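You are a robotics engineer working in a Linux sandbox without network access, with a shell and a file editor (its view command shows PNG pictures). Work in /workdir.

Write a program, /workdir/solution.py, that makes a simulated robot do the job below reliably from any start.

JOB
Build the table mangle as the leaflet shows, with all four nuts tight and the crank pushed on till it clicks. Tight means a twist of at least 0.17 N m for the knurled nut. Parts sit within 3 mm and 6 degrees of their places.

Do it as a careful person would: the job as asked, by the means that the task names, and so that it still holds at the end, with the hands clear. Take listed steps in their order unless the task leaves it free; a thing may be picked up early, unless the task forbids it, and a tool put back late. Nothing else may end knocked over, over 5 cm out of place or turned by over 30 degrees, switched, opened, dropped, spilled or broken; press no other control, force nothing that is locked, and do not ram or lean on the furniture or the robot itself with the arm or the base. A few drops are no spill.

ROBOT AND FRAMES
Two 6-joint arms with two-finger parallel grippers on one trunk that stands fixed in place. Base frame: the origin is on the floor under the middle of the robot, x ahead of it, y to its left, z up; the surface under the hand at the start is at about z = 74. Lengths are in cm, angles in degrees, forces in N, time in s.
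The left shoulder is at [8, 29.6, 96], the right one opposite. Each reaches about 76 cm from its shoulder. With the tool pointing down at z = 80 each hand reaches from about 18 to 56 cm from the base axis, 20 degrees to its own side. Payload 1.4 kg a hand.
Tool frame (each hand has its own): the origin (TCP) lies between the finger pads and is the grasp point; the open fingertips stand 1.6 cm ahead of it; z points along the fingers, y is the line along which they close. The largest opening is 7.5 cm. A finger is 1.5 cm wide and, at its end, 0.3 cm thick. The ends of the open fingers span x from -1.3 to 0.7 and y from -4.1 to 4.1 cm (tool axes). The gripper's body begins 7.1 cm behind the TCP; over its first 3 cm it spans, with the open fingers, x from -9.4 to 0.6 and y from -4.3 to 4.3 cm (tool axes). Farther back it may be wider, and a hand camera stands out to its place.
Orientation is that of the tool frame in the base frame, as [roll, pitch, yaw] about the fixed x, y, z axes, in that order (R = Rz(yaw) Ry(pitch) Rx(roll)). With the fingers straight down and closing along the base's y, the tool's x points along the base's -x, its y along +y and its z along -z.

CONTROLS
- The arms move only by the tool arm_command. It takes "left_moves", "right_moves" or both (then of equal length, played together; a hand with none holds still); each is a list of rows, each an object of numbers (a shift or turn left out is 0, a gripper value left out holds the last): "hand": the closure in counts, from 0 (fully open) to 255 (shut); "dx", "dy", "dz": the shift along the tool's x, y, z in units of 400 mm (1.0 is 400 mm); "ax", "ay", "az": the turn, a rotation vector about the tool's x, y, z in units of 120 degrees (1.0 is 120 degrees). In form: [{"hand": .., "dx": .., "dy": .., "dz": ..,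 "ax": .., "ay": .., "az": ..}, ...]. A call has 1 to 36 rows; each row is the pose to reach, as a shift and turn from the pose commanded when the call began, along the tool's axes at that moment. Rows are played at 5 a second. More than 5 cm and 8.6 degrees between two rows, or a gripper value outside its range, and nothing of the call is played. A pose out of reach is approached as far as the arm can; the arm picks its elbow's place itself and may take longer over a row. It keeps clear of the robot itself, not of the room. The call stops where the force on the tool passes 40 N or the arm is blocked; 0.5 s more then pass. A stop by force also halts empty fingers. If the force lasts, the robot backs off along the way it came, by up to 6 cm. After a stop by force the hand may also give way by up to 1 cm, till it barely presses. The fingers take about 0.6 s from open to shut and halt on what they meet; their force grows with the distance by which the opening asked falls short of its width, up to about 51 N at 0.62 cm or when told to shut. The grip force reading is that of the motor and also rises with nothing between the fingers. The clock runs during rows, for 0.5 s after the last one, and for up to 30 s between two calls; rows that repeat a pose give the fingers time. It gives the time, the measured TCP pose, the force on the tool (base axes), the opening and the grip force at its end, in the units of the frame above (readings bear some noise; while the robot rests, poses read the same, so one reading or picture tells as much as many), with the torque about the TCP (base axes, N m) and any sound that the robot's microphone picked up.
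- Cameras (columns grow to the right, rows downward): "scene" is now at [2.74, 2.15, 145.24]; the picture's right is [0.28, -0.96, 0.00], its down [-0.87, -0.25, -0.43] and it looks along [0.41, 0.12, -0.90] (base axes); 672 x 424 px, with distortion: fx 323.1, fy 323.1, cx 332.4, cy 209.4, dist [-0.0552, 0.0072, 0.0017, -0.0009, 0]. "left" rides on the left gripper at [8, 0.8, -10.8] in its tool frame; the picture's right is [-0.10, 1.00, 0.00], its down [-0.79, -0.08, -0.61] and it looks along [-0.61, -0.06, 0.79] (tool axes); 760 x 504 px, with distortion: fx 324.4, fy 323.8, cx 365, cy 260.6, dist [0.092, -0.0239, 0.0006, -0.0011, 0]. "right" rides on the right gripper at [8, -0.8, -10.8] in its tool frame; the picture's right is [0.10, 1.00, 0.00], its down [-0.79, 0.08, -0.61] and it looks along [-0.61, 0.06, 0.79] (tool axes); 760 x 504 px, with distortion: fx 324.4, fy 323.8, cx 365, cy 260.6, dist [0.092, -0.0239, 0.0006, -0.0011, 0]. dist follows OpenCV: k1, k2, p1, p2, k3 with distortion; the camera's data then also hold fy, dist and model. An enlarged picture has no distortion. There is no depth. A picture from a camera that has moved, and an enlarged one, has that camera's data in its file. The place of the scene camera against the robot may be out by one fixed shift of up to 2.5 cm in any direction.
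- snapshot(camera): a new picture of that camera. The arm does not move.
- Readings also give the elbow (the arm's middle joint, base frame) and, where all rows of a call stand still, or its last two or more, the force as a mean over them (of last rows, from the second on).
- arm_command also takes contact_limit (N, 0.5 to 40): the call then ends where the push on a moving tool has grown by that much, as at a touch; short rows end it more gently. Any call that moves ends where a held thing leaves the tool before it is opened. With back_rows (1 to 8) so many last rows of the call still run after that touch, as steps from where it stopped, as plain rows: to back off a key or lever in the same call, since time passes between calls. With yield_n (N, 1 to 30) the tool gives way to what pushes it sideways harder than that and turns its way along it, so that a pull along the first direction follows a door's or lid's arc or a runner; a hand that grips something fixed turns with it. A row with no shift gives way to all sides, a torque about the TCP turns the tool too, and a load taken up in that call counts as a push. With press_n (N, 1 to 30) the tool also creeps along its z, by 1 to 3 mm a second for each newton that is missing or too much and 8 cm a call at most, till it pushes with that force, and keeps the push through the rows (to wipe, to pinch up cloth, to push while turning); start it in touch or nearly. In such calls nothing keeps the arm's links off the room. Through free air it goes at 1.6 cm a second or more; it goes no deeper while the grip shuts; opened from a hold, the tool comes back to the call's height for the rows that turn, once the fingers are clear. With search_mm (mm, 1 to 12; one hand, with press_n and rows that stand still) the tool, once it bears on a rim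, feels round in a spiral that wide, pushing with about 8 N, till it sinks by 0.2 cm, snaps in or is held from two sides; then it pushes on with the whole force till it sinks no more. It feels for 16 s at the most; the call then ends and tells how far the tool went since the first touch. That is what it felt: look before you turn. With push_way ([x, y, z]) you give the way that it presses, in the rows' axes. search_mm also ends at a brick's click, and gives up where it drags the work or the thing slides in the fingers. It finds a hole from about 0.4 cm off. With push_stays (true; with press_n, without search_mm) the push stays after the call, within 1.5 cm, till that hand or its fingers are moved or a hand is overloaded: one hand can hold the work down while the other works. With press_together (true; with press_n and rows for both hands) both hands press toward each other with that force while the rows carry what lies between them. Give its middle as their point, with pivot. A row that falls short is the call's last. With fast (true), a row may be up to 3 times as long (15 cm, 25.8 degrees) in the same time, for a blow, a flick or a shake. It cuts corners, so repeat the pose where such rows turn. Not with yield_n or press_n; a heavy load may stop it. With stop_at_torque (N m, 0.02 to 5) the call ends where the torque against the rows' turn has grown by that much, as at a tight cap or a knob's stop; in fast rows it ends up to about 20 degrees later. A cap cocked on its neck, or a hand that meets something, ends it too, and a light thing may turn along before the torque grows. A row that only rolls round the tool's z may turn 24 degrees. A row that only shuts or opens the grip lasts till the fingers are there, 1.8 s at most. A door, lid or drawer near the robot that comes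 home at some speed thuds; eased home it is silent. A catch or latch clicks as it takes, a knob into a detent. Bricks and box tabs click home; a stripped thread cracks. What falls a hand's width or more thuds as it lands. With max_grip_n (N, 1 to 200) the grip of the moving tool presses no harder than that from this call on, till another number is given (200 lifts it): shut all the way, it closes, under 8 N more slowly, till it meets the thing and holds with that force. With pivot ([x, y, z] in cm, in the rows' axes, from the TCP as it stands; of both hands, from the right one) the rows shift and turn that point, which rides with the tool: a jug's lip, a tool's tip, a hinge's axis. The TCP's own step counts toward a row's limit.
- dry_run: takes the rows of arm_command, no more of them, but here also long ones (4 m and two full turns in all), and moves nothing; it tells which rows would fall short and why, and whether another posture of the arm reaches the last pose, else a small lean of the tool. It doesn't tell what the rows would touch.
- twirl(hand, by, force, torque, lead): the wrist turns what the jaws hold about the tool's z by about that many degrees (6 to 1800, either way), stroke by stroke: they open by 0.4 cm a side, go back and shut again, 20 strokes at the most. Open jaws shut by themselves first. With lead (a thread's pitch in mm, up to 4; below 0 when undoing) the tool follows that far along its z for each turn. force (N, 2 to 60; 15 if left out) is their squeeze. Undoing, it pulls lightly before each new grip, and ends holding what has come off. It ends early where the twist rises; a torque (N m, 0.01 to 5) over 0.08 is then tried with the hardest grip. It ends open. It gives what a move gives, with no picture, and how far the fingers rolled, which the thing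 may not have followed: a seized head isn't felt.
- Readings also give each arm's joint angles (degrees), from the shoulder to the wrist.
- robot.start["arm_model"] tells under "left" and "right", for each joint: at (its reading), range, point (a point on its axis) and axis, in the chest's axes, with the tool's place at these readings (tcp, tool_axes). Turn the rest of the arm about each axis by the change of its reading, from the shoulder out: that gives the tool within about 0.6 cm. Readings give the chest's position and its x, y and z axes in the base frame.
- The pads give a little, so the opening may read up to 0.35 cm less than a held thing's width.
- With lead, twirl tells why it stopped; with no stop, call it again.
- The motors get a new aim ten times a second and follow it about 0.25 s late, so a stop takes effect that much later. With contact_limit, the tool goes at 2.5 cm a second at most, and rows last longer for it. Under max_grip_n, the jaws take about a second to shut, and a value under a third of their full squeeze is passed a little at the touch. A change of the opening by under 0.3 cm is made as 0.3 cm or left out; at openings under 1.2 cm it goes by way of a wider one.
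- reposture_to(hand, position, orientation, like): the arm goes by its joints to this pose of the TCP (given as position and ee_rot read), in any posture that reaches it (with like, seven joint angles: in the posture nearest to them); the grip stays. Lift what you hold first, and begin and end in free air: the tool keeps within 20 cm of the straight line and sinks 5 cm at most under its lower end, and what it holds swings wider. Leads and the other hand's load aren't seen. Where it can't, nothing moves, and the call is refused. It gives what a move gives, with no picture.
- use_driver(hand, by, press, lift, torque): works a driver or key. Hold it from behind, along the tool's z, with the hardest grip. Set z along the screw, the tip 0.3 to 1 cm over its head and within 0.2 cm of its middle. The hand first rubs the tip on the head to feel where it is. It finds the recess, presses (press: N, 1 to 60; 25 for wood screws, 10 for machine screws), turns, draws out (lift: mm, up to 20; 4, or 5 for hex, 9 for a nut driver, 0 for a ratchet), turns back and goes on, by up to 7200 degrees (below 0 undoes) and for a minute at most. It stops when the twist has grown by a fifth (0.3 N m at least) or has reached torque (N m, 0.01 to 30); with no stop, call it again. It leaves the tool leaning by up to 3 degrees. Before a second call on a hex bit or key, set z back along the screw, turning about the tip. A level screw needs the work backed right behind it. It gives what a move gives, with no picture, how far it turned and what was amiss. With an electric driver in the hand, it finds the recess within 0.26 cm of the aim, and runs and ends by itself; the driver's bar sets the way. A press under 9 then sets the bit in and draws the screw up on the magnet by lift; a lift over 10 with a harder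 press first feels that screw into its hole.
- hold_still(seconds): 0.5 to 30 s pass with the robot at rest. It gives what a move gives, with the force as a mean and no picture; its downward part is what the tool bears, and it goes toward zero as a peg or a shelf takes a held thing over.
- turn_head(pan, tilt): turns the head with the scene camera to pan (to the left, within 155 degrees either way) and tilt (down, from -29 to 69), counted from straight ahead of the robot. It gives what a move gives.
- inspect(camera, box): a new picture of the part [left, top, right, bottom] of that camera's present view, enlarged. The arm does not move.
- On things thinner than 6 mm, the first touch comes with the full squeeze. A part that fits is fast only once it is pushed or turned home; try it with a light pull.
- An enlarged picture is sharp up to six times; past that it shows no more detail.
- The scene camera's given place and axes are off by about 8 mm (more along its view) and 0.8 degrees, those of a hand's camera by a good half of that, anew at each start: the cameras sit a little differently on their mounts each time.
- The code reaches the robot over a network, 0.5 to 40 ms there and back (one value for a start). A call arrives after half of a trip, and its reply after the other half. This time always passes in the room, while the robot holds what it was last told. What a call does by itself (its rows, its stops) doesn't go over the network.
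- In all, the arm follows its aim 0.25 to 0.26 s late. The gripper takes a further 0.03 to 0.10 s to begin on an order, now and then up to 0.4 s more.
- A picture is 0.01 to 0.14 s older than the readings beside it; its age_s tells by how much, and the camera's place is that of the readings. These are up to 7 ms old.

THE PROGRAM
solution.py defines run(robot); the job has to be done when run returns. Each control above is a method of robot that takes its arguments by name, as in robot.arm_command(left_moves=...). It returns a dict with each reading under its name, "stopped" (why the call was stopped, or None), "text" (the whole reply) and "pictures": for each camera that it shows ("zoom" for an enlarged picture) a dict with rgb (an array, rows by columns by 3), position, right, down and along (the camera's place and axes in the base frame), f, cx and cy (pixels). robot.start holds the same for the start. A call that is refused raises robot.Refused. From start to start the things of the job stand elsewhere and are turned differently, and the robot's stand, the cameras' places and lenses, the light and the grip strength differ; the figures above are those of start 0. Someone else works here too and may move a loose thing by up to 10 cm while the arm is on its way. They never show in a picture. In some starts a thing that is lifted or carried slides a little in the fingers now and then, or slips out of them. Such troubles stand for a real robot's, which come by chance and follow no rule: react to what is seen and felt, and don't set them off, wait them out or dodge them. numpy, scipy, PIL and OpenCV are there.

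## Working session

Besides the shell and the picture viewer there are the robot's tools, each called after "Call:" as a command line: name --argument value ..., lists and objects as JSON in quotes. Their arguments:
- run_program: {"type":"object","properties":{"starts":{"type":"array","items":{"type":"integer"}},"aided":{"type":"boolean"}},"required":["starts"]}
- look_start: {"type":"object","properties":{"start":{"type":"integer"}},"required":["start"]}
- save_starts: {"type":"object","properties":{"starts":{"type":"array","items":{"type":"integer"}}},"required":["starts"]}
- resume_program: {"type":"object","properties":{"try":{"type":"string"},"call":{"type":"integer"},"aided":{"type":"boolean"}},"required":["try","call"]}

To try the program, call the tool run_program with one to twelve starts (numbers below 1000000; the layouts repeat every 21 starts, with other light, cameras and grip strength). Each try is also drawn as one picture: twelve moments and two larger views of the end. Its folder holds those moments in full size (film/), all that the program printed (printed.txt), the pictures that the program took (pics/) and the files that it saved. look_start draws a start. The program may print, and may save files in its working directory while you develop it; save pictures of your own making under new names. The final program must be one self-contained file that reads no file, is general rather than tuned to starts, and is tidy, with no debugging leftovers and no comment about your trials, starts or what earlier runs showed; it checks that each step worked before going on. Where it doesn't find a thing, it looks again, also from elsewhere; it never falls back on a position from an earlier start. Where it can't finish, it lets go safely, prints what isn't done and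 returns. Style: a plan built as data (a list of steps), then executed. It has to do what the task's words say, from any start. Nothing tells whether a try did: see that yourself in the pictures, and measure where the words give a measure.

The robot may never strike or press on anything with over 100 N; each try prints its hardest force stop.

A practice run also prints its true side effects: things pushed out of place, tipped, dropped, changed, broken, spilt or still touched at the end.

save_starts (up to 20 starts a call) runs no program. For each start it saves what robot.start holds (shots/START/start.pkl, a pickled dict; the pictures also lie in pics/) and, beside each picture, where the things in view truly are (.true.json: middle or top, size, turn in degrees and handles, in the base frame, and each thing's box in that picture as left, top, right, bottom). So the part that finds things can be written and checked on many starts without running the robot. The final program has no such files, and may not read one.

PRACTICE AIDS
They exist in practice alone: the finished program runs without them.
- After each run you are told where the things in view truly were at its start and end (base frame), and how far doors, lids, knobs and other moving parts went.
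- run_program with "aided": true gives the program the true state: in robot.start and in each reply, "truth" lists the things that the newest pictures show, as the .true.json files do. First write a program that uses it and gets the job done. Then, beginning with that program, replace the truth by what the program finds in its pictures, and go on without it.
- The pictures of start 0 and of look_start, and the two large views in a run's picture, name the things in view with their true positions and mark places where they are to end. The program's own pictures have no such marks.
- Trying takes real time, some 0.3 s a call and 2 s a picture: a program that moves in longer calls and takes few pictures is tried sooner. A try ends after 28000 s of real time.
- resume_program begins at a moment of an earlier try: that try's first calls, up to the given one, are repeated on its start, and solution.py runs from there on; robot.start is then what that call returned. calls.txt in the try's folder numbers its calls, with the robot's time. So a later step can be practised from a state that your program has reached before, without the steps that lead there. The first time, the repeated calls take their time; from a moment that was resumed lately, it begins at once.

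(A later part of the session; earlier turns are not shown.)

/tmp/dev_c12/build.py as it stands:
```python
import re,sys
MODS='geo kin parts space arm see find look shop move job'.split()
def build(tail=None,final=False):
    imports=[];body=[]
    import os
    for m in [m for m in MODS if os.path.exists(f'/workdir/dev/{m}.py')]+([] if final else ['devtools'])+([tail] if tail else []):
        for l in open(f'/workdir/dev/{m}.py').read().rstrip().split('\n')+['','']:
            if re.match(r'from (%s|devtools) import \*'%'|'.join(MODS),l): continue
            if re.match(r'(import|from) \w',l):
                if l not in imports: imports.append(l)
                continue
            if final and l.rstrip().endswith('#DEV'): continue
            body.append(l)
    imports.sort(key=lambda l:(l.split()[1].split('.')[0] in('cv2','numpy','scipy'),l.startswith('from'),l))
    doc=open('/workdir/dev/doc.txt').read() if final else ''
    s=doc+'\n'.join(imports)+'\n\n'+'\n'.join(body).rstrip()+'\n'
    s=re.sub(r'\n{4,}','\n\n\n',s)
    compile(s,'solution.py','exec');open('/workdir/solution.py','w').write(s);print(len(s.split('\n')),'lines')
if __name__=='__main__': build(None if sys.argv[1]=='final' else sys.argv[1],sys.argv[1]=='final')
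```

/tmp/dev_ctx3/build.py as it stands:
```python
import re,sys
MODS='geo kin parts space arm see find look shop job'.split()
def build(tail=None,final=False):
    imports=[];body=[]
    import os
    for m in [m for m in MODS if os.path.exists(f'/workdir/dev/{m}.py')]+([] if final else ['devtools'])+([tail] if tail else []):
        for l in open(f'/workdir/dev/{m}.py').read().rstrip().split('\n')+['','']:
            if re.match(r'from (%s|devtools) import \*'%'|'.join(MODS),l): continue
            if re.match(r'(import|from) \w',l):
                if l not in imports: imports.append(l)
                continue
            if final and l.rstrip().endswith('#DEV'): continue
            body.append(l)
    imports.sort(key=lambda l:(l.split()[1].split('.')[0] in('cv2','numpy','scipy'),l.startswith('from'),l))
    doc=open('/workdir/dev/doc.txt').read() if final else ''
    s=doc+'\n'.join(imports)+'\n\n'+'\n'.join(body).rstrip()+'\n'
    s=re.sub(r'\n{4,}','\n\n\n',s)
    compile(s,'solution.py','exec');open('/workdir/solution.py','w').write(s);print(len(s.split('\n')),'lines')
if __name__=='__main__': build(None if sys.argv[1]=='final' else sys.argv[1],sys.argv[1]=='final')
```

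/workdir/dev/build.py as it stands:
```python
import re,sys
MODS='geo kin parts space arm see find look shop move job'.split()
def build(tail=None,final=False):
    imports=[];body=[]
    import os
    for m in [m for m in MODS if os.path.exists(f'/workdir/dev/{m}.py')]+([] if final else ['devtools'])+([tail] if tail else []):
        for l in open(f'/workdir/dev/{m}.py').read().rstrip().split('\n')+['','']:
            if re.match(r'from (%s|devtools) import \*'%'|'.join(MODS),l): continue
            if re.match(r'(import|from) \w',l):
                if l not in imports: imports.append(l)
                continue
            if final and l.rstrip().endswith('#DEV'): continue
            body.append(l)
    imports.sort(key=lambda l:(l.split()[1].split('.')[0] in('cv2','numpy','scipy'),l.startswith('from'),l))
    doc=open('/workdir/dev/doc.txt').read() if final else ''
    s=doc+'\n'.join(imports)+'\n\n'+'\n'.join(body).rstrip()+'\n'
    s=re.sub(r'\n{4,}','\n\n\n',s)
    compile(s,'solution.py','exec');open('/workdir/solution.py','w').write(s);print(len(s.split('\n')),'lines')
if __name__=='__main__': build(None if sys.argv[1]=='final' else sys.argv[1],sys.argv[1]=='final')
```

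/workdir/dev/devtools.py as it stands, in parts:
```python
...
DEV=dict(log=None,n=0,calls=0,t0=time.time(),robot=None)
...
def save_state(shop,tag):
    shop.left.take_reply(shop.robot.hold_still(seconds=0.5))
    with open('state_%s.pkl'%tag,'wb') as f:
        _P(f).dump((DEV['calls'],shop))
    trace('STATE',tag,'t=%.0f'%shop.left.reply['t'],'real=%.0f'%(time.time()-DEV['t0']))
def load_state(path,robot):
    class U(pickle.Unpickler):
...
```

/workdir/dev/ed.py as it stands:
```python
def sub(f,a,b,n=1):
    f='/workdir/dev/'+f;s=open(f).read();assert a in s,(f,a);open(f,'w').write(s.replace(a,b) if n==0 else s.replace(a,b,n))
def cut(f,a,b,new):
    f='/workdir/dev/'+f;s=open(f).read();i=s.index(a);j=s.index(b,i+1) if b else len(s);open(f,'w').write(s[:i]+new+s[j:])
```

```bash
cd /workdir/dev; cat arm.py
```

```text
from space import *
from functools import lru_cache, reduce
from scipy.optimize import least_squares

# ---------------------------------------------------------------- driving an arm

JOINT_PACE = np.array([1.5, 1.5, 1.5, 2.5, 3., 5.])
JOINT_SPREAD = np.array([12., 18, 20, 25, 20, 30])
JOINT_STIFFNESS = np.array([320., 320, 320, 15, 15, 10])
# The errors of the left arm: joint offsets, sag of four joints, shift and turn of the tool, shift and turn of the foot.
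# The offsets of the wrist's three joints come with a move of the foot that keeps the fingertips near their readings.
ERROR_MEAN = np.array([0.05, 0.47, 0.13, 0, 0, 0, 0.38, 0.27, 0.69, -0.52, 0.04, 0, -0.11, -0.07, -0.11, 0, 0.23, 0.11, 0, 0, -0.72, -0.06])
ERROR_SPREAD = np.r_[[0.08] * 3, 2.4, 1.7, 2.1, [0.15] * 4, [0.06] * 3, 0.15, 0.15, 0.3, [0.06] * 6]
ERROR_COUPLING = np.c_[np.zeros((3, 16)), [(0.39, -0.01, -0.07, 0.01, -0.01, 0), (-0.02, -0.13, -0.02, -0.04, -0.03, -0.25),
                                           (0, 0.07, 0, 0, 0, -0.02)]]
ERROR_SIGNS = {side: np.r_[[1] * 10, [1, sign, 1, sign, 1, sign] * 2] for side, sign in SIDES.items()}


class Trouble(Exception):
    """Something did not work out; the step may be tried again."""


class NoGrip(Trouble):
    """A thing lies where no hand can take it."""


class Astray(Trouble):
    """The frame does not stand where the map has it."""


def reading_pose(reply, side):
    R = Rotation.from_euler('xyz', reply[side + '_ee_rot'], degrees=True).as_matrix()
    return pose(R, reply[side + '_position'])


HAND_EXTRAS = Shape([box(-10, -7.3, -1.5, 1.5, -11.5, -8.6), box(-4.4, 8, -0.9, 0.9, -12.6, -11.2),
                     box(-1.15, 1.15, -2.1, 2.1, -1.15, 1.15).moved(shift(8.8, 0, -11.8) @ turn_y(-37.7)),
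                     cone(2, (-4.4, 0), 2.8, 2.8, -14, -8.6, n=12)])


@lru_cache(None)
def _hand(tenths):
    solids = fingers(tenths / 10)
    whole = Shape(solids, spacing=0.12)
    sharp = (whole.points[:, 2] > -5) & (whole.points[:, [0, 2]].max(1) > -3)
    rest = np.vstack([skin(solids[-1:] + HAND_EXTRAS.solids, 1.4), HAND_EXTRAS.solids[2].corners])
    return Shape(solids, layout=tuple(a[sharp] for a in whole.layout), doubt=0.04), finger_skin(tenths / 10), rest


def hand(opening):
    """The hand's shape, and points on its fingers and on the rest of it."""
    return _hand(int(round(opening * 10)))


class Arm:
    """One arm with its camera. Poses are true ones: the readings corrected by the arm's fitted errors."""

    def __init__(self, robot, side):
        self.robot, self.side, self.reply = robot, side, robot.start
        self.commanded = self.measured = reading_pose(self.reply, side)
        self.camera = robot.start['pictures'][side]
        self.given_mount = self.mount = inv(self.measured) @ View(self.camera).T
        self.errors, self.sag = ERROR_MEAN * ERROR_SIGNS[side], np.zeros(6)
        self.held = self.grip = self.width = self.in_hand = self.destination = self.other = self.tint = None
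        self.rng, self.shunned, self.clicked = np.random.default_rng(0), [], False

    def __getitem__(self, name):
        return self.reply[f'{self.side}_{name}']

    @property
    def q(self):
        return solve_joints(self.side, self.measured)[0]

    @property
    def T(self):
        return self.pose(self.q)

    @property
    def aim(self):
        """Where the tool has been told to be."""
        return self.pose(solve_joints(self.side, self.commanded)[0])

    @property
    def opening(self):
        return min(FULL_OPENING, max(0., self['width']))

    def slack(self, q, errors):
        """How far the joints truly stand from their readings."""
        fore, wrist = np.radians(q[..., 1] + q[..., 2]), np.radians(q[..., 1:4].sum(-1))
        hand_out, swing = np.sin(wrist) * np.sin(np.radians(q[..., 4])), np.cos(wrist) * np.cos(np.radians(q[..., 4]))
        none = 0 * fore
        loads = np.stack([none, np.sin(np.radians(q[..., 1])), np.sin(fore), hand_out, swing, none], -1)
        return errors[:6] + loads * np.r_[0, errors[6:10], 0]

    def ends(self, errors):
        """How the whole arm is moved at its foot, and the tool at its end."""
        tool_move, foot_move = (twist(np.r_[e[:3], np.radians(e[3:])]) for e in (errors[10:16], errors[16:]))
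        return shift(*foot(self.side)) @ foot_move @ shift(*-foot(self.side)), tool_move

    def pose(self, q, errors=None):
        e = self.errors if errors is None else errors
        foot_move, tool_move = self.ends(e)
        return foot_move @ chain(self.side, q + self.slack(q, e))[0] @ tool_move

    def joints(self, T):
        """The readings that put the tool at these poses, and the room left to the limits."""
        e, (foot_move, tool_move) = self.errors, self.ends(self.errors)
        true, room = solve_joints(self.side, inv(foot_move) @ T @ inv(tool_move))
        q = true - self.slack(true - self.slack(true, e), e)
        bend = np.radians(q[..., 2]) - math.atan2(6, 24.5)
        stretch = np.where(true[..., 2] > 13.8, np.degrees(bend) / 2.5, room)
        return q, np.minimum(np.minimum(q - RANGES[:, 0], RANGES[:, 1] - q).min(-1), stretch)

    def free(self, q, relief, opening, margin=0., load=None, shy=True):
        """Whether the arm, with a load given by points in the tool's frame, is clear at these joint angles."""
        T, balls = self.pose(q), chain(self.side, q)[1]
        _, finger_points, body_points = hand(opening)
        ok = (relief.clear(apply(T, finger_points), 0.1 + margin) & relief.clear(balls, 4.2 + min(margin, 1.)) &
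              relief.clear(apply(T, body_points), 0.35 + margin + min(margin, 0.25), 0.3 + margin) &
              (np.minimum(q - RANGES[:, 0], RANGES[:, 1] - q).min(-1) > 1.5))
        if load is not None:
            ok &= relief.clear(apply(T, load), max(0.2, margin), margin)
        if shy:
            mine = np.concatenate([balls, apply(T, HAND_BALLS)], -2)
            ok &= np.linalg.norm(mine[..., None, :] - self.other.balls(), axis=-1).min((-1, -2)) > 11
        return ok

    def shuns(self, T):
        """How often the arm has failed near each of some poses."""
        return sum(np.linalg.norm((T - U)[..., :3, :] * (7, 7, 7, 1), axis=(-1, -2)) < 4 for U in self.shunned)

    def balls(self):
        T, balls = chain(self.side, self.q)
        return np.vstack([balls, apply(T, HAND_BALLS)])

    def bulk(self, spare):
        """The arm and its hand as things that may be in a camera's way."""
        T, balls = chain(self.side, self.q)
        joints = [foot(self.side), balls[0], balls[5], balls[1], balls[2], apply(T, (-4.4, 0, -12))]
        links = [tube(a - 2 * unit(b - a), b + 2 * unit(b - a), 3.2) for a, b in [*zip(joints, joints[1:]), (balls[2], balls[4])]]
        return [(Shape(links), np.eye(4), spare), (hand(self.opening)[0], self.T, 0.15), (HAND_EXTRAS, self.T, 0.15)]

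    def take_reply(self, reply):
        for arm in (self, self.other):
            arm.reply, arm.measured = reply, reading_pose(reply, arm.side)
            arm.clicked |= 'snap' in reply['text'] or 'click' in reply['text']
        return reply

    def play(self, commands, closure=None, **options):
        """Plays commanded poses as rows. Returns why the arm stopped, or None."""
        while len(commands):
            steps = untwist(inv(self.commanded) @ commands[:36])
            steps = np.c_[steps[:, :3] / 40, np.degrees(steps[:, 3:]) / 120]
            n = int(np.argmax(np.r_[np.maximum(np.abs(steps[:, :3]).max(1), np.linalg.norm(steps[:, 3:], axis=1)), 2] > 1))
            rows = [dict(zip(('dx', 'dy', 'dz', 'ax', 'ay', 'az'), map(float, step))) for step in steps[:n]]
            if closure is not None:
                rows[0]['hand'] = closure
            stopped = self.take_reply(self.robot.arm_command(**{self.side + '_moves': rows}, **options))['stopped']
            self.commanded, commands = (self.measured, []) if stopped else (commands[n - 1], commands[n:])
            if stopped:
                return stopped
        return None

    def rest(self):
        """Waits till the arm has stopped swaying."""
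        for count in range(6):
            before = self.measured
            self.take_reply(self.robot.hold_still(seconds=0.5))
            trace('rest', count, gap(before, self.measured)) if gap(before, self.measured)[0] > 0.08 else 0  #DEV
            if gap(before, self.measured)[0] < 0.08:
                break

    def settle(self):
        """After a move through free air, a command that the arm did not follow has been cut short by the robot."""
        self.rest()
        distance, angle = gap(self.commanded, self.measured)
        if (distance > 0.5 or angle > 2) and (self.held is None or self.held.kind.small):
            self.commanded = self.measured
        self.sag = np.zeros(6)
        self.learn_sag()

    def glide(self, goals, step=1.5, **options):
        """Straight lines through some poses. Returns why the arm stopped, or None."""
        stops = [self.aim] + list(np.reshape(goals, (-1, 4, 4)))
        q, room = self.joints(np.concatenate([between(a, b, step, 3 * step if step < 2 else 8) for a, b in zip(stops, stops[1:])]))
        if room.min() < 0:
            raise Trouble('a straight move leaves the reach of the arm')
        return self.play(chain(self.side, q)[0], **options)

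    def move(self, goals, step=1.5, **options):
        stopped = self.glide(goals, step, **options)
        if stopped:
            raise Trouble(f'the {self.side} arm was stopped: {stopped}')

    def withdraw(self, T, step=1.):
        """Moves straight toward a pose, as far as the arm reaches."""
        way = between(self.aim, T, 0.5)
        count = np.argmin(np.r_[self.joints(way)[1] > 0.5, False])
        if count:
            self.move(way[count - 1], step)

    def sweep_through(self, poses, closure=None, **options):
        """Works the fingers where the tool stands, then plays poses as rows. Returns why the arm stopped, or None."""
        return self.play(np.array([self.commanded, *chain(self.side, self.joints(np.array(poses))[0])[0]]), closure, **options)

    def reach(self, T, step=1.):
        """A short straight move through free air that allows for the arm's sag."""
        self.move([T @ inv(twist(self.sag))] * 2, step)
        self.rest()
        self.check_arrival()
        self.learn_sag()

    def check_arrival(self):
        """Raises Trouble if the robot has held the tool back from a pose in free air."""
        if gap(self.commanded, self.measured)[0] > (0.7 if self.held is None or self.held.kind.small else 2.5):
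            self.shunned.append(self.aim)
            self.commanded = self.measured
            raise Trouble(f'the {self.side} arm does not get where it is sent')

    def feel(self, T, step=0.5, limit=16.):
        """A slow straight move that ends at a touch. Returns whether it went all the way."""
        return not self.glide([T @ inv(twist(self.sag))] * 2, step, contact_limit=limit)

    def strain(self, T, force):
        """How far the joints give, in degrees, when the tool pushes with some force at a pose."""
        q = self.joints(T)[0][..., None, :]
        levers = (chain(self.side, q + np.eye(6) / 2)[0] - chain(self.side, q - np.eye(6) / 2)[0])[..., :3, 3]
        return np.degrees(np.degrees(levers @ force) / 100 / JOINT_STIFFNESS)

    def push(self, T, *forces):
        """Holds the tool at a pose while it pushes with one force after another. Returns why it stopped, or None."""
        q = self.joints(T)[0]
        stops = [solve_joints(self.side, self.commanded)[0]] + [q + self.strain(T, force) for force in forces]
        rows = np.vstack([line_of(a, b, (0.3, 0.3, 0.3, 2, 2, 2))[1:] for a, b in zip(stops, stops[1:])] + [stops[-1]] * 2)
        return self.play(chain(self.side, rows)[0])

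    def learn_sag(self):
        excess = untwist(inv(self.aim) @ self.T) - self.sag
        size = np.linalg.norm(excess[:3]) + 15 * np.linalg.norm(excess[3:])
        self.sag = self.sag + excess * size ** 2 / (size ** 2 + 0.3 ** 2)

    def travel(self, T, relief, opening=None):
        """Goes to a pose round everything on the table."""
        load = None if self.held is None else apply(self.in_hand, self.held.kind.skin)
        if not self.free(solve_joints(self.side, self.commanded)[0], relief, self.opening, 0., load, shy=False):
            self.back_off(relief)
        goal, room = self.joints(T)
        start = solve_joints(self.side, self.commanded)[0]
        closing = [] if opening is None else np.arange(opening, self.opening - 0.5)
        if len(closing) and all(self.free(start, relief, width, 0.6, shy=False) for width in closing):
            self.open(opening)
        width = self.opening if opening is None else max(opening, self.opening)
        ends = np.array([start, goal])
        for margin in (2., 1.2, 0.6, 0.3, 0.):
            if room > 0 and self.free(ends, relief, width, margin, load)[int(not margin):].all():
                route = find_route(start, goal, lambda q: self.free(q, relief, width, margin, load),
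                                   JOINT_PACE, JOINT_SPREAD, self.rng, 150)
                if route:
                    break
        else:
            raise Trouble(f'no free way for the {self.side} arm')
        step, commands = 3.5 if self.held is None else 2.2, []
        for a, b in zip(route, route[1:]):
            fine = chain(self.side, line_of(a, b, 1.))[0]
            steps = np.array([gap(p, q) for p, q in zip(fine, fine[1:])]) / (step, 7.)
            n = max(1, math.ceil(steps.max() * len(steps)))
            commands += list(chain(self.side, np.linspace(a, b, n + 1)[list(range(1, n + 1)) + [n]])[0])
        stopped = self.play(np.array(commands), None if opening is None else closure_for(opening))
        if stopped:
            raise Trouble(f'the {self.side} arm was stopped: {stopped}')
        self.settle()

    def back_off(self, relief):
        """Draws the tool out of whatever it is close to, by the shortest straight way that ends in free air."""
        load = None if self.held is None else apply(self.in_hand, self.held.kind.skin)
        self.commanded, T = self.measured, self.T
        ways = unit([(0, 0, 1), (0, 0, 1) - T[:3, 2], -T[:3, 2], (0, 0, 1) + unit(foot(self.side) - T[:3, 3])])
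        goals = np.array([shift(*way * length) @ T for length in np.arange(0, 14) for way in ways])
        q, room = self.joints(goals)
        ok = (room > 0) & self.free(q, relief, self.opening, 0.6, load, shy=False)
        if ok.any() and not ok[0]:
            self.move(goals[np.argmax(ok)], 1.)

    def open(self, opening):
        self.play(np.array([self.commanded] * 2), closure_for(opening))

    def close(self):
        self.play(np.array([self.commanded] * 4), 255, max_grip_n=200)

    def look(self, points=None, spare=1., area=None):
        """An enlarged picture that shows some points or an area of the camera's picture, or else all of it."""
        if points is not None:
            area = picture_box(self.camera, apply(inv(self.T @ self.mount), points), spare)
        area = area or [0, 0, *self.camera['rgb'].shape[1::-1]]
        picture = self.robot.inspect(camera=self.side, box=area)['pictures']['zoom']
        view = View(picture)
        self.measured = view.T @ inv(self.given_mount)
        view.q, view.tool = self.q, self.T
        view.T, view.cover = view.tool @ self.mount, [(hand(self.opening)[0], view.tool, 0.12), (ROBOT_BODY, np.eye(4), 0.2)]
        return view

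    def find_mount(self):
        """Fits the camera's place on the hand to the outlines of the fingers."""
        sights = []
        for opening in (2.5, FULL_OPENING):
            self.open(opening)
            view = self.look(area=[130, 150, 600, 462])
            view.T = self.given_mount
            sights.append((view, hand(self.opening)[0]))
        hold = stiffness((0.25, 0.25, 0.5), 0.3, self.given_mount)
        slack = hold / 30
        view, shape = sights[-1]
        starts = [shift(*self.given_mount[:3, :3] @ (a, b, 0)) for a in (-0.4, 0, 0.4) for b in (-0.4, 0, 0.4)]
        fits = [fit_pose([view], shape, T, (0.6, 0.4, 0.2), (np.eye(4), hold))[0] for T in starts]
        T = max(fits, key=lambda T: edge_score([view], shape, T, 0.04))
        for reach in (0.2, 0.1, 0.06):
            outlines = [(view, shape, *in_sight(view, shape, T, most=900)) for view, shape in sights]
            traces = [Trace(view, shape, T, reach, (index[rim], rim[rim])) for view, shape, index, rim in outlines]
            for _ in range(4):
                information, pull = slack, slack @ untwist(inv(T))
                for H, g in (t.equations(T, 0.3) for t in traces):
                    information, pull = information + H, pull + g
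                T = T @ twist(np.linalg.solve(information, pull))
        self.mount = inv(T) @ self.given_mount


HAND_BALLS = np.array([[0., 0, -1], [-6, 0, -6], [-1, 0, -6], [6.5, 0, -11], [-4.4, 0, -12]])


def closure_for(opening):
    return int(round(255 * (1 - min(opening, FULL_OPENING) / FULL_OPENING)))


def picture_box(camera, Y, spare):
    """The part of a camera's picture that shows points given in its frame, with some centimetres to spare."""
    Y = Y[Y[:, 2] > 1] if (Y[:, 2] > 1).any() else np.array([[0., 0, 1]])
    size = np.array(camera['rgb'].shape[1::-1], float)
    xy = (Y[:, :2] / Y[:, 2:]).clip(-1.3, 1.3)
    r2 = (xy ** 2).sum(1, keepdims=True)
    uv = xy * (1 + r2 * (camera['dist'][0] + r2 * camera['dist'][1])) * camera['f'] + (camera['cx'], camera['cy'])
    border = spare * camera['f'] / Y[:, 2:]
    lo, hi = (uv - border).min(0).clip(0, size), (uv + border).max(0).clip(0, size)
    half = size / 2 * np.clip(((hi - lo) / size).max(), 1 / 6, 1)
    middle = ((lo + hi) / 2).clip(half, size - half)
    return [int(v) for v in np.round(np.r_[middle - half, middle + half])]


def fit_errors(arms, sightings):
    """Fits the arms' errors to sightings, and returns the shift and turn of the map that goes with them.

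    A sighting is (arm, joint angles, pose of the tool on the map, root of its information)."""
    n = len(ERROR_SPREAD)
    groups = [(k, arm, *map(np.array, list(zip(*own))[1:]))
              for k, arm in enumerate(arms) for own in [[s for s in sightings if s[0] is arm]] if own]

    def correction(x):
        return shift(40 + x[-3], x[-2]) @ turn_z(x[-1]) @ shift(-40)

    def misfits(x):
        errors = x[:2 * n].reshape(2, n) * [ERROR_SIGNS[arm.side] for arm in arms] - ERROR_MEAN
        out = [((errors - errors[:, 3:6] @ ERROR_COUPLING) / ERROR_SPREAD).ravel(), x[2 * n:] / (3, 3, 1)]
        for k, arm, q, seen, roots in groups:
            e = (roots @ untwist(inv(correction(x) @ seen) @ arm.pose(q, x[k * n:k * n + n]))[..., None])[..., 0]
            out.append((e / (1 + (e ** 2).mean(1, keepdims=True) / 4) ** 0.35).ravel())
        return np.concatenate(out)

    x = least_squares(misfits, np.r_[arms[0].errors, arms[1].errors, 0, 0, 0], x_scale='jac', max_nfev=40).x
    arms[0].errors, arms[1].errors = x[:n], x[n:2 * n]
    return correction(x)
```

```bash
cd /workdir/dev; export PYTHONPATH=.:$PYTHONPATH; find ../runs -name 'state_*.pkl' -path '../runs/046*' -delete; find ../runs -name 'film.png' -path '../runs/0[0-3]*' -delete; du -sh ../runs; python3 - <<'E'
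from ed import *
sub('devtools.py',"""'real=%.0f'%(time.time()-DEV['t0']))
def load""","""'real=%.0f'%(time.time()-DEV['t0']),'cpu=%.0f'%time.process_time(),'MB=%d'%(__import__('resource').getrusage(0).ru_maxrss/1024))
def load""")
E
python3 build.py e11
```

```text
862M	../runs
3465 lines
```

Call:
run_program --starts '[54,81,59,51,69,58,63]' --aided true

```text
start 54: the program ran to its end; ended at 2774 s after 1631 calls; force stops 3, the hardest at 49 N; side effects: none; picture: runs/052_start54/film.png
truly, at the start (base frame, cm): mangle frame middle [54.3, 24.5, 84.7], turned -3.0 degrees; drip pan middle [39.3, 68.5, 75.0], turned 133.0 degrees; drive roller middle [46.9, 42.9, 77.4], turned 97.0 degrees; top roller middle [44.5, 51.4, 77.4], turned -83.0 degrees; wooden bearing middle [22.4, -21.6, 75.8], turned 111.0 degrees; brass bearing middle [47.6, -14.7, 76.1], turned 93.0 degrees; coil spring middle [45.1, 4.4, 75.3], turned -30.0 degrees; feed board middle [39.5, -12.0, 74.6], turned -90.0 degrees; wooden bearing middle [52.7, 8.8, 75.1], turned 6.0 degrees; brass bearing middle [61.0, -12.1, 76.1], turned 100.0 degrees; coil spring middle [29.7, -15.5, 76.2], turned -17.0 degrees; feed board middle [54.0, -13.0, 74.6], turned -91.0 degrees; top rail middle [30.6, 19.3, 75.9], turned -96.0 degrees; knurled nut middle [34.8, -10.1, 75.1], turned 98.0 degrees; knurled nut middle [34.8, -18.9, 74.8], turned -42.0 degrees; knurled nut middle [48.9, -21.2, 74.8], turned 91.0 degrees
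truly, at the end (base frame, cm): mangle frame middle [35.2, 20.4, 84.7], turned 75.0 degrees; drip pan middle [35.3, 20.4, 76.4], turned 75.0 degrees; drive roller middle [34.9, 19.3, 82.2], turned 164.0 degrees; top roller middle [35.3, 20.5, 87.2], turned -15.0 degrees; wooden bearing middle [31.9, 8.3, 80.7], turned -105.0 degrees; brass bearing middle [31.9, 8.3, 89.7], turned -105.0 degrees; coil spring middle [31.9, 8.4, 91.9], turned -80.0 degrees; feed board middle [42.1, 18.6, 83.0], turned -105.0 degrees; brass bearing middle [38.5, 32.5, 89.7], turned -105.0 degrees; coil spring middle [38.4, 32.5, 91.9], turned -81.0 degrees; feed board middle [28.6, 22.3, 83.0], turned -105.0 degrees; top rail middle [35.1, 20.4, 95.2], turned 75.0 degrees; knurled nut middle [35.7, 33.3, 94.9], turned -97.0 degrees; knurled nut middle [41.3, 31.7, 94.9], turned 18.0 degrees; knurled nut middle [29.1, 9.1, 94.9], turned 119.0 degrees; knurled nut middle [34.7, 7.6, 94.9], turned -53.0 degrees

start 81: the program ran to its end; ended at 2294 s after 1324 calls; force stops 0; side effects: none; picture: runs/052_start81/film.png
truly, at the start (base frame, cm): mangle frame middle [52.9, 10.4, 84.7], turned 87.0 degrees; drip pan middle [39.0, 59.9, 75.0], turned -168.0 degrees; drive roller middle [56.4, 31.9, 77.4], turned 84.0 degrees; top roller middle [55.8, 40.7, 77.4], turned -96.0 degrees; wooden bearing middle [49.1, -22.5, 75.1], turned -19.0 degrees; brass bearing middle [53.2, -9.5, 76.1], turned -134.0 degrees; coil spring middle [50.5, -15.9, 75.3], turned -167.0 degrees; feed board middle [43.4, -21.5, 74.6], turned -89.0 degrees; brass bearing middle [65.9, -12.2, 76.1], turned -49.0 degrees; coil spring middle [30.5, -27.2, 76.2], turned -127.0 degrees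; feed board middle [55.2, -34.2, 74.6], turned -90.0 degrees; top rail middle [35.4, 11.8, 75.9], turned -97.0 degrees; knurled nut middle [36.9, -29.0, 75.7], turned 46.0 degrees; knurled nut middle [62.1, -18.1, 74.8], turned -19.0 degrees; knurled nut middle [66.5, -25.2, 74.8], turned -113.0 degrees; knurled nut middle [31.9, -35.5, 75.1], turned -2.0 degrees
truly, at the end (base frame, cm):

start 59: the program ran to its end; ended at 471 s after 244 calls; force stops 0; side effects: none; picture: runs/052_start59/film.png
truly, at the start (base frame, cm): mangle frame middle [38.7, 53.9, 84.7], turned -54.0 degrees; drip pan middle [-8.6, 75.0, 75.0], turned -16.0 degrees; drive roller middle [18.1, 64.5, 77.4], turned 134.0 degrees; top roller middle [11.0, 69.8, 77.4], turned -46.0 degrees; wooden bearing middle [39.7, 11.8, 75.1], turned -156.0 degrees; brass bearing middle [51.4, 35.5, 76.1], turned 160.0 degrees; coil spring middle [57.7, 2.7, 75.3], turned 97.0 degrees; feed board middle [54.1, 23.0, 74.6], turned -45.0 degrees; wooden bearing middle [64.3, 3.5, 75.1], turned 49.0 degrees; brass bearing middle [43.4, 17.0, 77.0], turned -64.0 degrees; coil spring middle [66.6, 9.0, 75.3], turned 122.0 degrees; feed board middle [64.2, 32.9, 74.6], turned -48.0 degrees; top rail middle [25.0, 41.5, 75.9], turned -50.0 degrees; knurled nut middle [73.2, 13.8, 74.8], turned 43.0 degrees; knurled nut middle [50.3, 0.6, 74.8], turned 117.0 degrees; knurled nut middle [62.3, 25.8, 74.8], turned -102.0 degrees
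truly, at the end (base frame, cm): mangle frame middle [37.0, 52.1, 84.7], turned -48.0 degrees; drip pan middle [-8.6, 75.0, 75.0], turned -16.0 degrees; drive roller middle [18.1, 64.5, 77.4], turned 134.0 degrees; top roller middle [11.0, 69.8, 77.4], turned -46.0 degrees; wooden bearing middle [39.7, 11.8, 75.1], turned -156.0 degrees; brass bearing middle [51.4, 35.5, 76.1], turned 160.0 degrees; coil spring middle [57.7, 2.7, 75.3], turned 97.0 degrees; feed board middle [54.1, 23.0, 74.6], turned -45.0 degrees; wooden bearing middle [64.3, 3.5, 75.1], turned 49.0 degrees; brass bearing middle [43.4, 17.0, 77.0], turned -64.0 degrees; coil spring middle [66.6, 9.0, 75.3], turned 122.0 degrees; feed board middle [64.2, 32.9, 74.6], turned -48.0 degrees; top rail middle [25.0, 41.5, 75.9], turned -50.0 degrees; knurled nut middle [73.2, 13.8, 74.8], turned 43.0 degrees; knurled nut middle [50.3, 0.6, 74.8], turned 117.0 degrees; knurled nut middle [62.3, 25.8, 74.8], turned -102.0 degrees

start 51: the program ran to its end; ended at 3044 s after 1732 calls; force stops 5, the hardest at 42 N; side effects: none; picture: runs/052_start51/film.png
truly, at the start (base frame, cm): mangle frame middle [64.9, 16.8, 84.7], turned 82.0 degrees; drip pan middle [34.8, 65.9, 75.0], turned 26.0 degrees; drive roller middle [39.1, 37.4, 77.4], turned 90.0 degrees; top roller middle [37.7, 46.1, 77.4], turned -90.0 degrees; wooden bearing middle [35.2, -16.3, 75.5], turned -11.0 degrees; brass bearing middle [49.6, 6.6, 76.1], turned -106.0 degrees; coil spring middle [48.3, -17.4, 75.3], turned -139.0 degrees; feed board middle [41.8, -10.3, 74.6], turned -86.0 degrees; wooden bearing middle [61.4, -15.2, 75.1], turned -79.0 degrees; brass bearing middle [60.7, -6.7,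 76.1], turned -108.0 degrees; coil spring middle [32.6, -0.8, 75.3], turned 88.0 degrees; feed board middle [53.5, -17.0, 74.6], turned -90.0 degrees; top rail middle [37.0, 19.2, 75.9], turned -8.0 degrees; knurled nut middle [26.6, 5.9, 74.8], turned -103.0 degrees; knurled nut middle [40.1, -28.8, 74.8], turned 115.0 degrees; knurled nut middle [46.1, -5.5, 75.1], turned -89.0 degrees
truly, at the end (base frame, cm):

start 69: the program ran to its end; ended at 3192 s after 1771 calls; force stops 3, the hardest at 45 N; side effects: none; picture: runs/052_start69/film.png
truly, at the start (base frame, cm): mangle frame middle [57.8, 28.7, 84.7], turned -169.0 degrees; drip pan middle [27.7, 72.2, 75.0], turned -30.0 degrees; drive roller middle [38.5, 47.2, 77.4], turned 88.0 degrees; top roller middle [37.4, 56.0, 77.4], turned -92.0 degrees; wooden bearing middle [19.1, -21.4, 75.5], turned 93.0 degrees; brass bearing middle [44.5, 10.5, 76.1], turned 172.0 degrees; coil spring middle [36.5, 8.8, 75.3], turned -64.0 degrees; feed board middle [38.9, -19.2, 74.6], turned 93.0 degrees; wooden bearing middle [32.2, -19.7, 75.1], turned -88.0 degrees; brass bearing middle [29.2, -9.4, 76.5], turned 159.0 degrees; coil spring middle [36.6, -0.3, 75.3], turned -70.0 degrees; feed board middle [47.1, -9.1, 74.6], turned -93.0 degrees; top rail middle [19.4, 24.6, 75.9], turned 91.0 degrees; knurled nut middle [21.9, -16.1, 75.7], turned 135.0 degrees; knurled nut middle [35.6, 4.7, 74.8], turned 94.0 degrees; knurled nut middle [55.0, -0.6, 74.8], turned 20.0 degrees
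truly, at the end (base frame, cm): mangle frame middle [40.7, 24.8, 84.7], turned -102.0 degrees; drip pan middle [40.6, 24.8, 76.4], turned 78.0 degrees; drive roller middle [40.4, 23.5, 82.2], turned -11.0 degrees; top roller middle [40.6, 24.8, 87.2], turned -11.0 degrees; wooden bearing middle [43.2, 37.1, 80.7], turned -102.0 degrees; brass bearing middle [38.2, 12.6, 89.7], turned -102.0 degrees; coil spring middle [38.3, 12.5, 91.8], turned 39.0 degrees; feed board middle [47.5, 23.4, 83.0], turned -102.0 degrees; wooden bearing middle [38.2, 12.6, 80.7], turned 78.0 degrees; brass bearing middle [43.2, 37.1, 89.7], turned -102.0 degrees; coil spring middle [43.3, 37.0, 91.9], turned -141.0 degrees; feed board middle [33.9, 26.3, 83.0], turned 78.0 degrees; top rail middle [40.7, 24.8, 95.2], turned 79.0 degrees; knurled nut middle [41.0, 12.0, 94.9], turned -148.0 degrees; knurled nut middle [35.3, 13.2, 94.9], turned 75.0 degrees; knurled nut middle [46.0, 36.5, 94.9], turned 25.0 degrees

start 58: the program ran to its end; ended at 3202 s after 1844 calls; force stops 0; side effects: none; picture: runs/052_start58/film.png
truly, at the start (base frame, cm): mangle frame middle [47.6, 20.5, 84.7], turned 108.0 degrees; drip pan middle [31.6, 68.5, 75.0], turned 71.0 degrees; drive roller middle [43.8, 43.1, 77.4], turned 86.0 degrees; top roller middle [42.9, 51.9, 77.4], turned -94.0 degrees; wooden bearing middle [21.3, 0.5, 75.1], turned 176.0 degrees; brass bearing middle [62.0, -16.0, 76.1], turned -141.0 degrees; coil spring middle [27.0, -22.5, 76.2], turned 107.0 degrees; feed board middle [39.5, -12.0, 74.6], turned -90.0 degrees; wooden bearing middle [46.2, -4.3, 75.1], turned 119.0 degrees; brass bearing middle [57.8, -2.9, 76.1], turned 7.0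 degrees; coil spring middle [36.2, -3.4, 75.3], turned 138.0 degrees; feed board middle [54.7, -20.4, 74.6], turned -92.0 degrees; top rail middle [25.8, 19.9, 75.9], turned -92.0 degrees; knurled nut middle [29.6, -32.6, 74.8], turned 75.0 degrees; knurled nut middle [47.0, -11.8, 74.8], turned 174.0 degrees; knurled nut middle [25.1, -13.2, 75.7], turned 108.0 degrees
truly, at the end (base frame, cm): mangle frame middle [42.9, 19.7, 84.7], turned 85.0 degrees; drip pan middle [42.8, 19.6, 76.4], turned -95.0 degrees; drive roller middle [42.8, 18.4, 82.2], turned -5.0 degrees; top roller middle [42.8, 19.6, 87.1], turned -5.0 degrees; wooden bearing middle [43.9, 32.1, 80.7], turned 85.0 degrees; brass bearing middle [41.8, 7.2, 89.6], turned -95.0 degrees; coil spring middle [44.1, 32.0, 91.8], turned 136.0 degrees; feed board middle [49.9, 19.2, 83.0], turned -95.0 degrees; wooden bearing middle [41.9, 7.2, 80.7], turned 85.0 degrees; brass bearing middle [43.9, 32.1, 89.6], turned 85.0 degrees; coil spring middle [42.0, 7.1, 91.8], turned 119.0 degrees; feed board middle [57.2, 13.4, 74.6], turned -85.0 degrees; top rail middle [42.9, 19.6, 95.2], turned -95.0 degrees; knurled nut middle [41.0, 32.4, 94.9], turned 73.0 degrees; knurled nut middle [46.8, 31.9, 94.9], turned 163.0 degrees; knurled nut middle [44.7, 7.0, 94.9], turned -122.0 degrees

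start 63: the program ran to its end; ended at 3950 s after 2496 calls; force stops 1, the hardest at 40 N; side effects: none; picture: runs/052_start63/film.png
truly, at the start (base frame, cm): mangle frame middle [53.8, 19.4, 84.7], turned 178.0 degrees; drip pan middle [40.2, 64.6, 75.0], turned 13.0 degrees; drive roller middle [45.3, 40.9, 77.4], turned 93.0 degrees; top roller middle [43.4, 49.5, 77.4], turned -87.0 degrees; wooden bearing middle [59.6, -6.9, 75.1], turned 80.0 degrees; brass bearing middle [46.0, -14.9, 76.1], turned -130.0 degrees; coil spring middle [47.6, 5.2, 75.3], turned -57.0 degrees; feed board middle [39.5, -12.0, 74.6], turned -90.0 degrees; wooden bearing middle [33.0, 30.3, 75.1], turned -175.0 degrees; brass bearing middle [45.7, -7.4, 76.1], turned -3.0 degrees; coil spring middle [24.3, -24.9, 76.2], turned -39.0 degrees; feed board middle [53.5, -12.0, 74.6], turned -90.0 degrees; top rail middle [24.8, 21.6, 75.9], turned 92.0 degrees; knurled nut middle [41.0, 6.1, 74.8], turned 132.0 degrees; knurled nut middle [34.9, -10.6, 75.1], turned 97.0 degrees; knurled nut middle [42.9, -24.3, 75.0], turned 77.0 degrees
truly, at the end (base frame, cm): mangle frame middle [38.7, 17.8, 84.7], turned -140.0 degrees; drip pan middle [38.7, 17.8, 76.4], turned 40.0 degrees; drive roller middle [37.5, 16.8, 82.2], turned -50.0 degrees; top roller middle [38.8, 18.0, 87.1], turned -50.0 degrees; brass bearing middle [29.1, 9.7, 89.6], turned -140.0 degrees; coil spring middle [29.1, 9.6, 91.8], turned 180.0 degrees; feed board middle [43.2, 12.5, 83.0], turned 41.0 degrees; wooden bearing middle [29.1, 9.7, 80.7], turned 40.0 degrees; brass bearing middle [48.2, 25.9, 89.6], turned 40.0 degrees; coil spring middle [48.2, 25.8, 91.8],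 turned -89.0 degrees; feed board middle [33.1, 19.9, 82.0], turned -140.0 degrees; top rail middle [38.6, 17.9, 95.2], turned -140.0 degrees; knurled nut middle [31.0, 7.5, 94.9], turned -66.0 degrees; knurled nut middle [50.1, 23.7, 94.9], turned 132.0 degrees; knurled nut middle [27.3, 11.9, 94.9], turned 137.0 degrees; knurled nut middle [34.6, -18.0, 75.2], turned 125.0 degrees
```

```bash
cd /workdir; for d in runs/052_*; do echo "== $d $(grep STATE $d/log.txt | tail -1) $(tail -1 $d/log.txt | cut -c1-60)"; grep -E "TROUBLE|FAIL|Traceback|Error" $d/log.txt | cut -c1-100; done
```

```text
== runs/052_start51 c1588 STATE 15 t=2724 real=4126 cpu=503 MB=749 c1732 END real=4510
c138 TROUBLE the left arm was stopped: stopped in row 12 (left hand): the held thing left the tool; 
c341 TROUBLE the wooden bearing is no longer where it was
c527 TROUBLE the left arm was stopped: stopped in row 4 (left hand): the held thing left the tool; t
c700 TROUBLE the right arm was stopped: stopped in row 5 (right hand): the held thing left the tool;
c1219 TROUBLE the right arm does not get where it is sent
c1230 TROUBLE the top rail is no longer where it was
c1256 TROUBLE the right arm was stopped: stopped in row 7 (right hand): the held thing left the tool
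c1456 TROUBLE the knurled nut lies otherwise than it seemed
c1617 TROUBLE the right arm was stopped: stopped in row 17 (right hand): the held thing left the too
c1641 TROUBLE the knurled nut lies otherwise than it seemed
c1655 TROUBLE no grip is to be had on the knurled nut
c1670 TROUBLE no grip is to be had on the knurled nut
c1683 TROUBLE no grip is to be had on the knurled nut
c1695 TROUBLE no grip is to be had on the knurled nut
c1707 TROUBLE no grip is to be had on the knurled nut
c1719 TROUBLE no grip is to be had on the knurled nut
c1731 TROUBLE no grip is to be had on the knurled nut
c1731 FAILED 16 no grip is to be had on the knurled nut
c1732 Traceback (most recent call last):
IndexError: list index out of range
== runs/052_start54 c1625 STATE 25 t=2764 real=4516 cpu=376 MB=535 c1631 END real=4524
c293 TROUBLE a straight move leaves the reach of the arm
c1099 TROUBLE the left arm does not get where it is sent
c1322 TROUBLE the right arm was stopped: stopped in row 12 (right hand): the force on the tool passe
c1323 TROUBLE the right arm was stopped: stopped in row 4 (right hand): the force on the tool passed
c1490 TROUBLE the crank does not go in
== runs/052_start58 c1838 STATE 25 t=3189 real=4870 cpu=450 MB=455 c1844 END real=4879
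c147 TROUBLE the drip pan is no longer where it was
c163 TROUBLE the drip pan has been moved
c258 TROUBLE the right arm does not get where it is sent
c1169 TROUBLE the feed board does not sit in its place
c1169 TROUBLE the feed board is out of reach
c1225 TROUBLE the feed board is no longer where it was
c1264 TROUBLE no grip is to be had on the feed board
c1298 TROUBLE no grip is to be had on the feed board
c1335 TROUBLE no grip is to be had on the feed board
c1365 TROUBLE no grip is to be had on the feed board
c1394 TROUBLE no grip is to be had on the feed board
c1430 TROUBLE no grip is to be had on the feed board
c1466 TROUBLE no grip is to be had on the feed board
c1502 TROUBLE no grip is to be had on the feed board
c1502 FAILED 21 no grip is to be had on the feed board
c1601 TROUBLE the crank does not click
c1735 TROUBLE a part does not stay where it is pushed
c1779 TROUBLE no free way for the left arm
== runs/052_start59 c162 STATE 0 t=357 real=600 cpu=158 MB=525 c244 END real=850
c162 TROUBLE the drip pan is out of reach
c174 TROUBLE the drip pan is out of reach
c184 TROUBLE the drip pan is out of reach
c194 TROUBLE the drip pan is out of reach
c204 TROUBLE the drip pan is out of reach
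c214 TROUBLE the drip pan is out of reach
c224 TROUBLE the drip pan is out of reach
c234 TROUBLE the drip pan is out of reach
c244 TROUBLE the drip pan is out of reach
c244 FAILED 1 the drip pan is out of reach
c244 Traceback (most recent call last):
== runs/052_start63 c2490 STATE 25 t=3941 real=5735 cpu=921 MB=738 c2496 END real=5742
c253 TROUBLE the frame is not where it was
c298 TROUBLE the frame is not where it was
c718 TROUBLE a straight move leaves the reach of the arm
c910 TROUBLE the spring does not sit in its place
c1127 TROUBLE the knurled nut has missed its pin
c1312 TROUBLE the knurled nut has missed its pin
c1349 TROUBLE the knurled nut has missed its pin
c1365 TROUBLE the left arm was stopped: stopped in row 5 (left hand): the held thing left the tool; 
c1544 TROUBLE no grip is to be had on the knurled nut
c1544 TROUBLE the knurled nut is out of reach
c1562 TROUBLE the knurled nut is out of reach
c1573 TROUBLE the knurled nut is out of reach
c1584 TROUBLE the knurled nut is out of reach
c1595 TROUBLE the knurled nut is out of reach
c1606 TROUBLE the knurled nut is out of reach
c1617 TROUBLE the knurled nut is out of reach
c1628 TROUBLE the knurled nut is out of reach
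c1628 FAILED 18 the knurled nut is out of reach
c1641 TROUBLE the knurled nut is out of reach
c1652 TROUBLE the knurled nut is out of reach
c1663 TROUBLE the knurled nut is out of reach
c1674 TROUBLE the knurled nut is out of reach
c1685 TROUBLE the knurled nut is out of reach
c1696 TROUBLE the knurled nut is out of reach
c1707 TROUBLE the knurled nut is out of reach
c1718 TROUBLE the knurled nut is out of reach
c1729 TROUBLE the knurled nut is out of reach
c1729 FAILED 19 the knurled nut is out of reach
c1781 TROUBLE the right arm was stopped: stopped in row 4 (right hand): the held thing left the tool
c1830 TROUBLE the left arm was stopped: stopped in row 23 (left hand): the held thing left the tool;
c1876 TROUBLE no feed board is to be seen
c1910 TROUBLE the feed board does not sit in its place
c1910 TROUBLE the feed board is out of reach
c1958 TROUBLE no feed board is to be seen
c1991 TROUBLE the feed board does not sit in its place
c1991 TROUBLE the feed board is out of reach
c2041 TROUBLE no feed board is to be seen
c2041 FAILED 21 no feed board is to be seen
c2069 TROUBLE no free way for the left arm
c2084 TROUBLE no free way for the left arm
c2093 TROUBLE the crank is no longer where it was
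c2117 TROUBLE the left arm was stopped: stopped in row 17 (left hand): the held thing left the tool;
c2134 TROUBLE the crank is no longer where it was
c2151 TROUBLE the crank is no longer where it was
c2168 TROUBLE the crank is no longer where it was
c2185 TROUBLE the crank is no longer where it was
c2234 TROUBLE no grip is to be had on the crank
c2234 FAILED 22 no grip is to be had on the crank
c2259 TROUBLE the crank is no longer where it was
c2292 TROUBLE the crank is no longer where it was
c2313 TROUBLE the crank is out of reach
c2354 TROUBLE the crank is no longer where it was
c2389 TROUBLE the crank is out of reach
c2409 TROUBLE the crank is no longer where it was
c2436 TROUBLE the crank is no longer where it was
c2459 TROUBLE the crank is no longer where it was
c2479 TROUBLE the crank is no longer where it was
c2479 FAILED 23 the crank is no longer where it was
c2488 TROUBLE Traceback (most recent call last):
AttributeError: 'NoneType' object has no attribute 'T'
c2488 TROUBLE Traceback (most recent call last):
AttributeError: 'NoneType' object has no attribute 'T'
c2488 TROUBLE Traceback (most recent call last):
AttributeError: 'NoneType' object has no attribute 'T'
c2488 TROUBLE Traceback (most recent call last):
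AttributeError: 'NoneType' object has no attribute 'T'
c2488 TROUBLE Traceback (most recent call last):
AttributeError: 'NoneType' object has no attribute 'T'
c2488 TROUBLE Traceback (most recent call last):
AttributeError: 'NoneType' object has no attribute 'T'
c2488 TROUBLE Traceback (most recent call last):
AttributeError: 'NoneType' object has no attribute 'T'
c2488 TROUBLE Traceback (most recent call last):
AttributeError: 'NoneType' object has no attribute 'T'
c2488 TROUBLE Traceback (most recent call last):
AttributeError: 'NoneType' object has no attribute 'T'
c2488 FAILED 25 'NoneType' object has no attribute 'T'
== runs/052_start69 c1765 STATE 25 t=3182 real=4959 cpu=478 MB=589 c1771 END real=4966
c500 TROUBLE the wooden bearing lies otherwise than it seemed
c503 TROUBLE the wooden bearing lies otherwise than it seemed
c783 TROUBLE the top rail is no longer where it was
c810 TROUBLE no grip is to be had on the top rail
c1711 TROUBLE a part does not stay where it is pushed
== runs/052_start81 c1241 STATE 17 t=2112 real=3376 cpu=299 MB=617 c1324 END real=3595
c588 TROUBLE the spring lies otherwise than it seemed
c598 TROUBLE the spring is no longer where it was
c995 TROUBLE the knurled nut is no longer where it was
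c1107 TROUBLE the knurled nut has missed its pin
c1254 TROUBLE no grip is to be had on the knurled nut
c1269 TROUBLE no grip is to be had on the knurled nut
c1286 TROUBLE no grip is to be had on the knurled nut
c1298 TROUBLE no grip is to be had on the knurled nut
c1298 TROUBLE no free way for the right arm
c1298 TROUBLE no free way for the right arm
c1298 TROUBLE no free way for the right arm
c1309 TROUBLE no grip is to be had on the knurled nut
c1322 TROUBLE no grip is to be had on the knurled nut
c1322 FAILED 18 no grip is to be had on the knurled nut
c1324 Traceback (most recent call last):
IndexError: list index out of range
```

```bash
cd /workdir; X=' (sided|room|rest|side|missing|frame|rock) '; W=170 ./L 052_start81 1241 1300 "$X"; echo; W=170 ./L 052_start51 1612 1670 "$X"; echo;  W=170 ./L 052_start63 1525 1563 "$X"
```

```text
c1241 STATE 17 t=2112 real=3376 cpu=299 MB=617
c1241 STEP 18 fit nut
c1241 nudge nut .58 right [-2.83 2.83 0] [1.54 -1.44 1.34] [.08 -.22 -.97] False
c1246 refine nut .67 [1.07 .39 -.05] .65 #365
c1246 collar False .82
c1246 confirm nut .63 1.00 knurled nut .59 .19
c1246 collar False .83
c1250 nudged [-3.19 2.99 -.24] [1.20 -.30 -.50]
c1254 small knu .67
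c1254 TROUBLE no grip is to be had on the nut
c1254 nudge nut .82 left [-3.86 -1.04 0] [1.96 .95 .88] [.20 -.42 -.89] False
c1261 refine nut .68 [-1.08 -.48 0] .24 #367
c1261 collar False .80
c1261 confirm nut .72 1.00 knurled nut .73 .12
c1261 collar False .76
c1265 nudged [-4.42 -1.16 .14] [4.90 -2.20 -2.40]
c1269 small knu .72
c1269 TROUBLE no grip is to be had on the nut
c1270 nudge nut .56 right [-3.46 2.00 0] [2.69 -1.59 1.06] [-.15 .20 -.97] False
c1278 refine nut .68 [.41 .12 0] .09 #369
c1278 collar False .41
c1278 confirm nut .63 1.00 knurled nut .64 .06
c1278 collar False .38
c1282 nudged [-3.97 2.20 -.17] [.70 0 -.10]
c1286 small knu .65
c1286 TROUBLE no grip is to be had on the nut
c1286 nudge nut .81 right [-3.86 -1.04 0] [1.94 .38 1.01] [-.09 .44 -.89] False
c1290 refine nut .72 [.23 -.12 -.01] .06 #371
c1290 collar False .44
c1290 confirm nut .71 1.00 knurled nut .72 .06
c1290 collar False .45
c1294 nudged [-4.24 -1.02 .02] [4.40 1.20 -1.20]
c1298 small knu .77
c1298 TROUBLE no grip is to be had on the nut
c1298 nudge nut .88 right [-3.86 1.04 0] [2.85 -.90 1.03] [.20 .38 -.90] False
c1298 TROUBLE no free way for the right arm
c1298 nudge nut 1.28 right [-3.86 1.04 0] [2.67 -.90 1.47] [-.37 .45 -.81] False
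c1298 TROUBLE no free way for the right arm
c1298 nudge nut 1.11 right [-3.86 1.04 0] [2.66 -1.17 1.28] [.08 .57 -.82] False
c1298 TROUBLE no free way for the right arm
c1298 nudge nut .96 right [-3.86 1.04 0] [2.21 -.94 1.50] [.17 .56 -.81] False

c1613 gripped nut 2.18 60.10 [-.08 -.09 .06 .09 -.29 .08]
c1617 REPLY arm_command {} t: 2781.9 | heard: thud | stops so far: 6, the hardest at 42 N | stopped in row 17 (right hand): the held thing left the tool; the commanded po
c1617 TROUBLE the right arm was stopped: stopped in row 17 (right hand): the held thing left the tool; the commanded pose is now the measured one
c1619 small
c1636 small knu .65
c1636 legs nut 1 1.02 right leans 13.11 -15.53 [36.88 -19.33 75.04] [30.75 3.92 94.42]
c1641 refine nut .53 [.07 -.19 -.04] .18 #428
c1641 collar False .88
c1641 confirm nut .51 .95 knurled nut .73 3.07
c1641 TROUBLE the nut lies otherwise than it seemed
c1641 nudge nut 1.01 left [-5.66 -5.66 0] [.98 1.33 1.31] [.25 .13 -.96] False
c1647 refine nut .66 [.05 -.08 -.06] .27 #429
c1647 collar False .76
c1647 confirm nut .66 1.00 knurled nut .62 .26
c1647 collar False .66
c1651 nudged [-6.41 -6.34 -.34] [2.80 -2.00 -.20]
c1655 small knu .73
c1655 TROUBLE no grip is to be had on the nut
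c1655 nudge nut .97 right [-9.90 -9.90 0] [1.69 1.39 1.54] [.03 .07 -1.00] False
c1662 refine nut .68 [.29 .18 -.02] .15 #431
c1662 collar False .57
c1662 confirm nut .71 1.00 knurled nut .71 .12
c1662 collar False .59
c1666 nudged [-11.50 -11.41 -.54] [.70 2.10 -.90]
c1670 small knu .75
c1670 TROUBLE no grip is to be had on the nut

c1526 twists [.14 .19 .17 .04 .07 .08 .20 .22 .34 .35 .36 .41]
c1530   TRUE nut [12.52 2.94 20.90] 74.00 tilt 0 [20.10 21.70]
c1530   TRUE nut [-12.53 2.81 20.90] -88.00 tilt 0 [20.10 21.70]
c1530   TRUE nut [12.53 -2.81 20.90] -83.00 tilt 0 [20.10 21.70]
c1531 STATE 17 t=2492 real=4057 cpu=378 MB=461
c1531 STEP 18 fit nut
c1531 nudge nut 1.03 right [-1.04 -3.86 0] [.93 2.26 1.65] [-.45 .19 -.87] False
c1536 refine nut .65 [.10 -.05 -.01] 2.51 #467
c1536 confirm nut .51 1.00 knurled nut .62 .22
c1536 refine nut .72 [0 .01 .01] .28 #468
c1540 nudged [-1.27 -4.31 .28] [1.70 1.10 -1.00]
c1544 small knu .59
c1544 TROUBLE no grip is to be had on the nut
c1544 TROUBLE the nut is out of reach
c1562 small knu .67
c1562 TROUBLE the nut is out of reach
```

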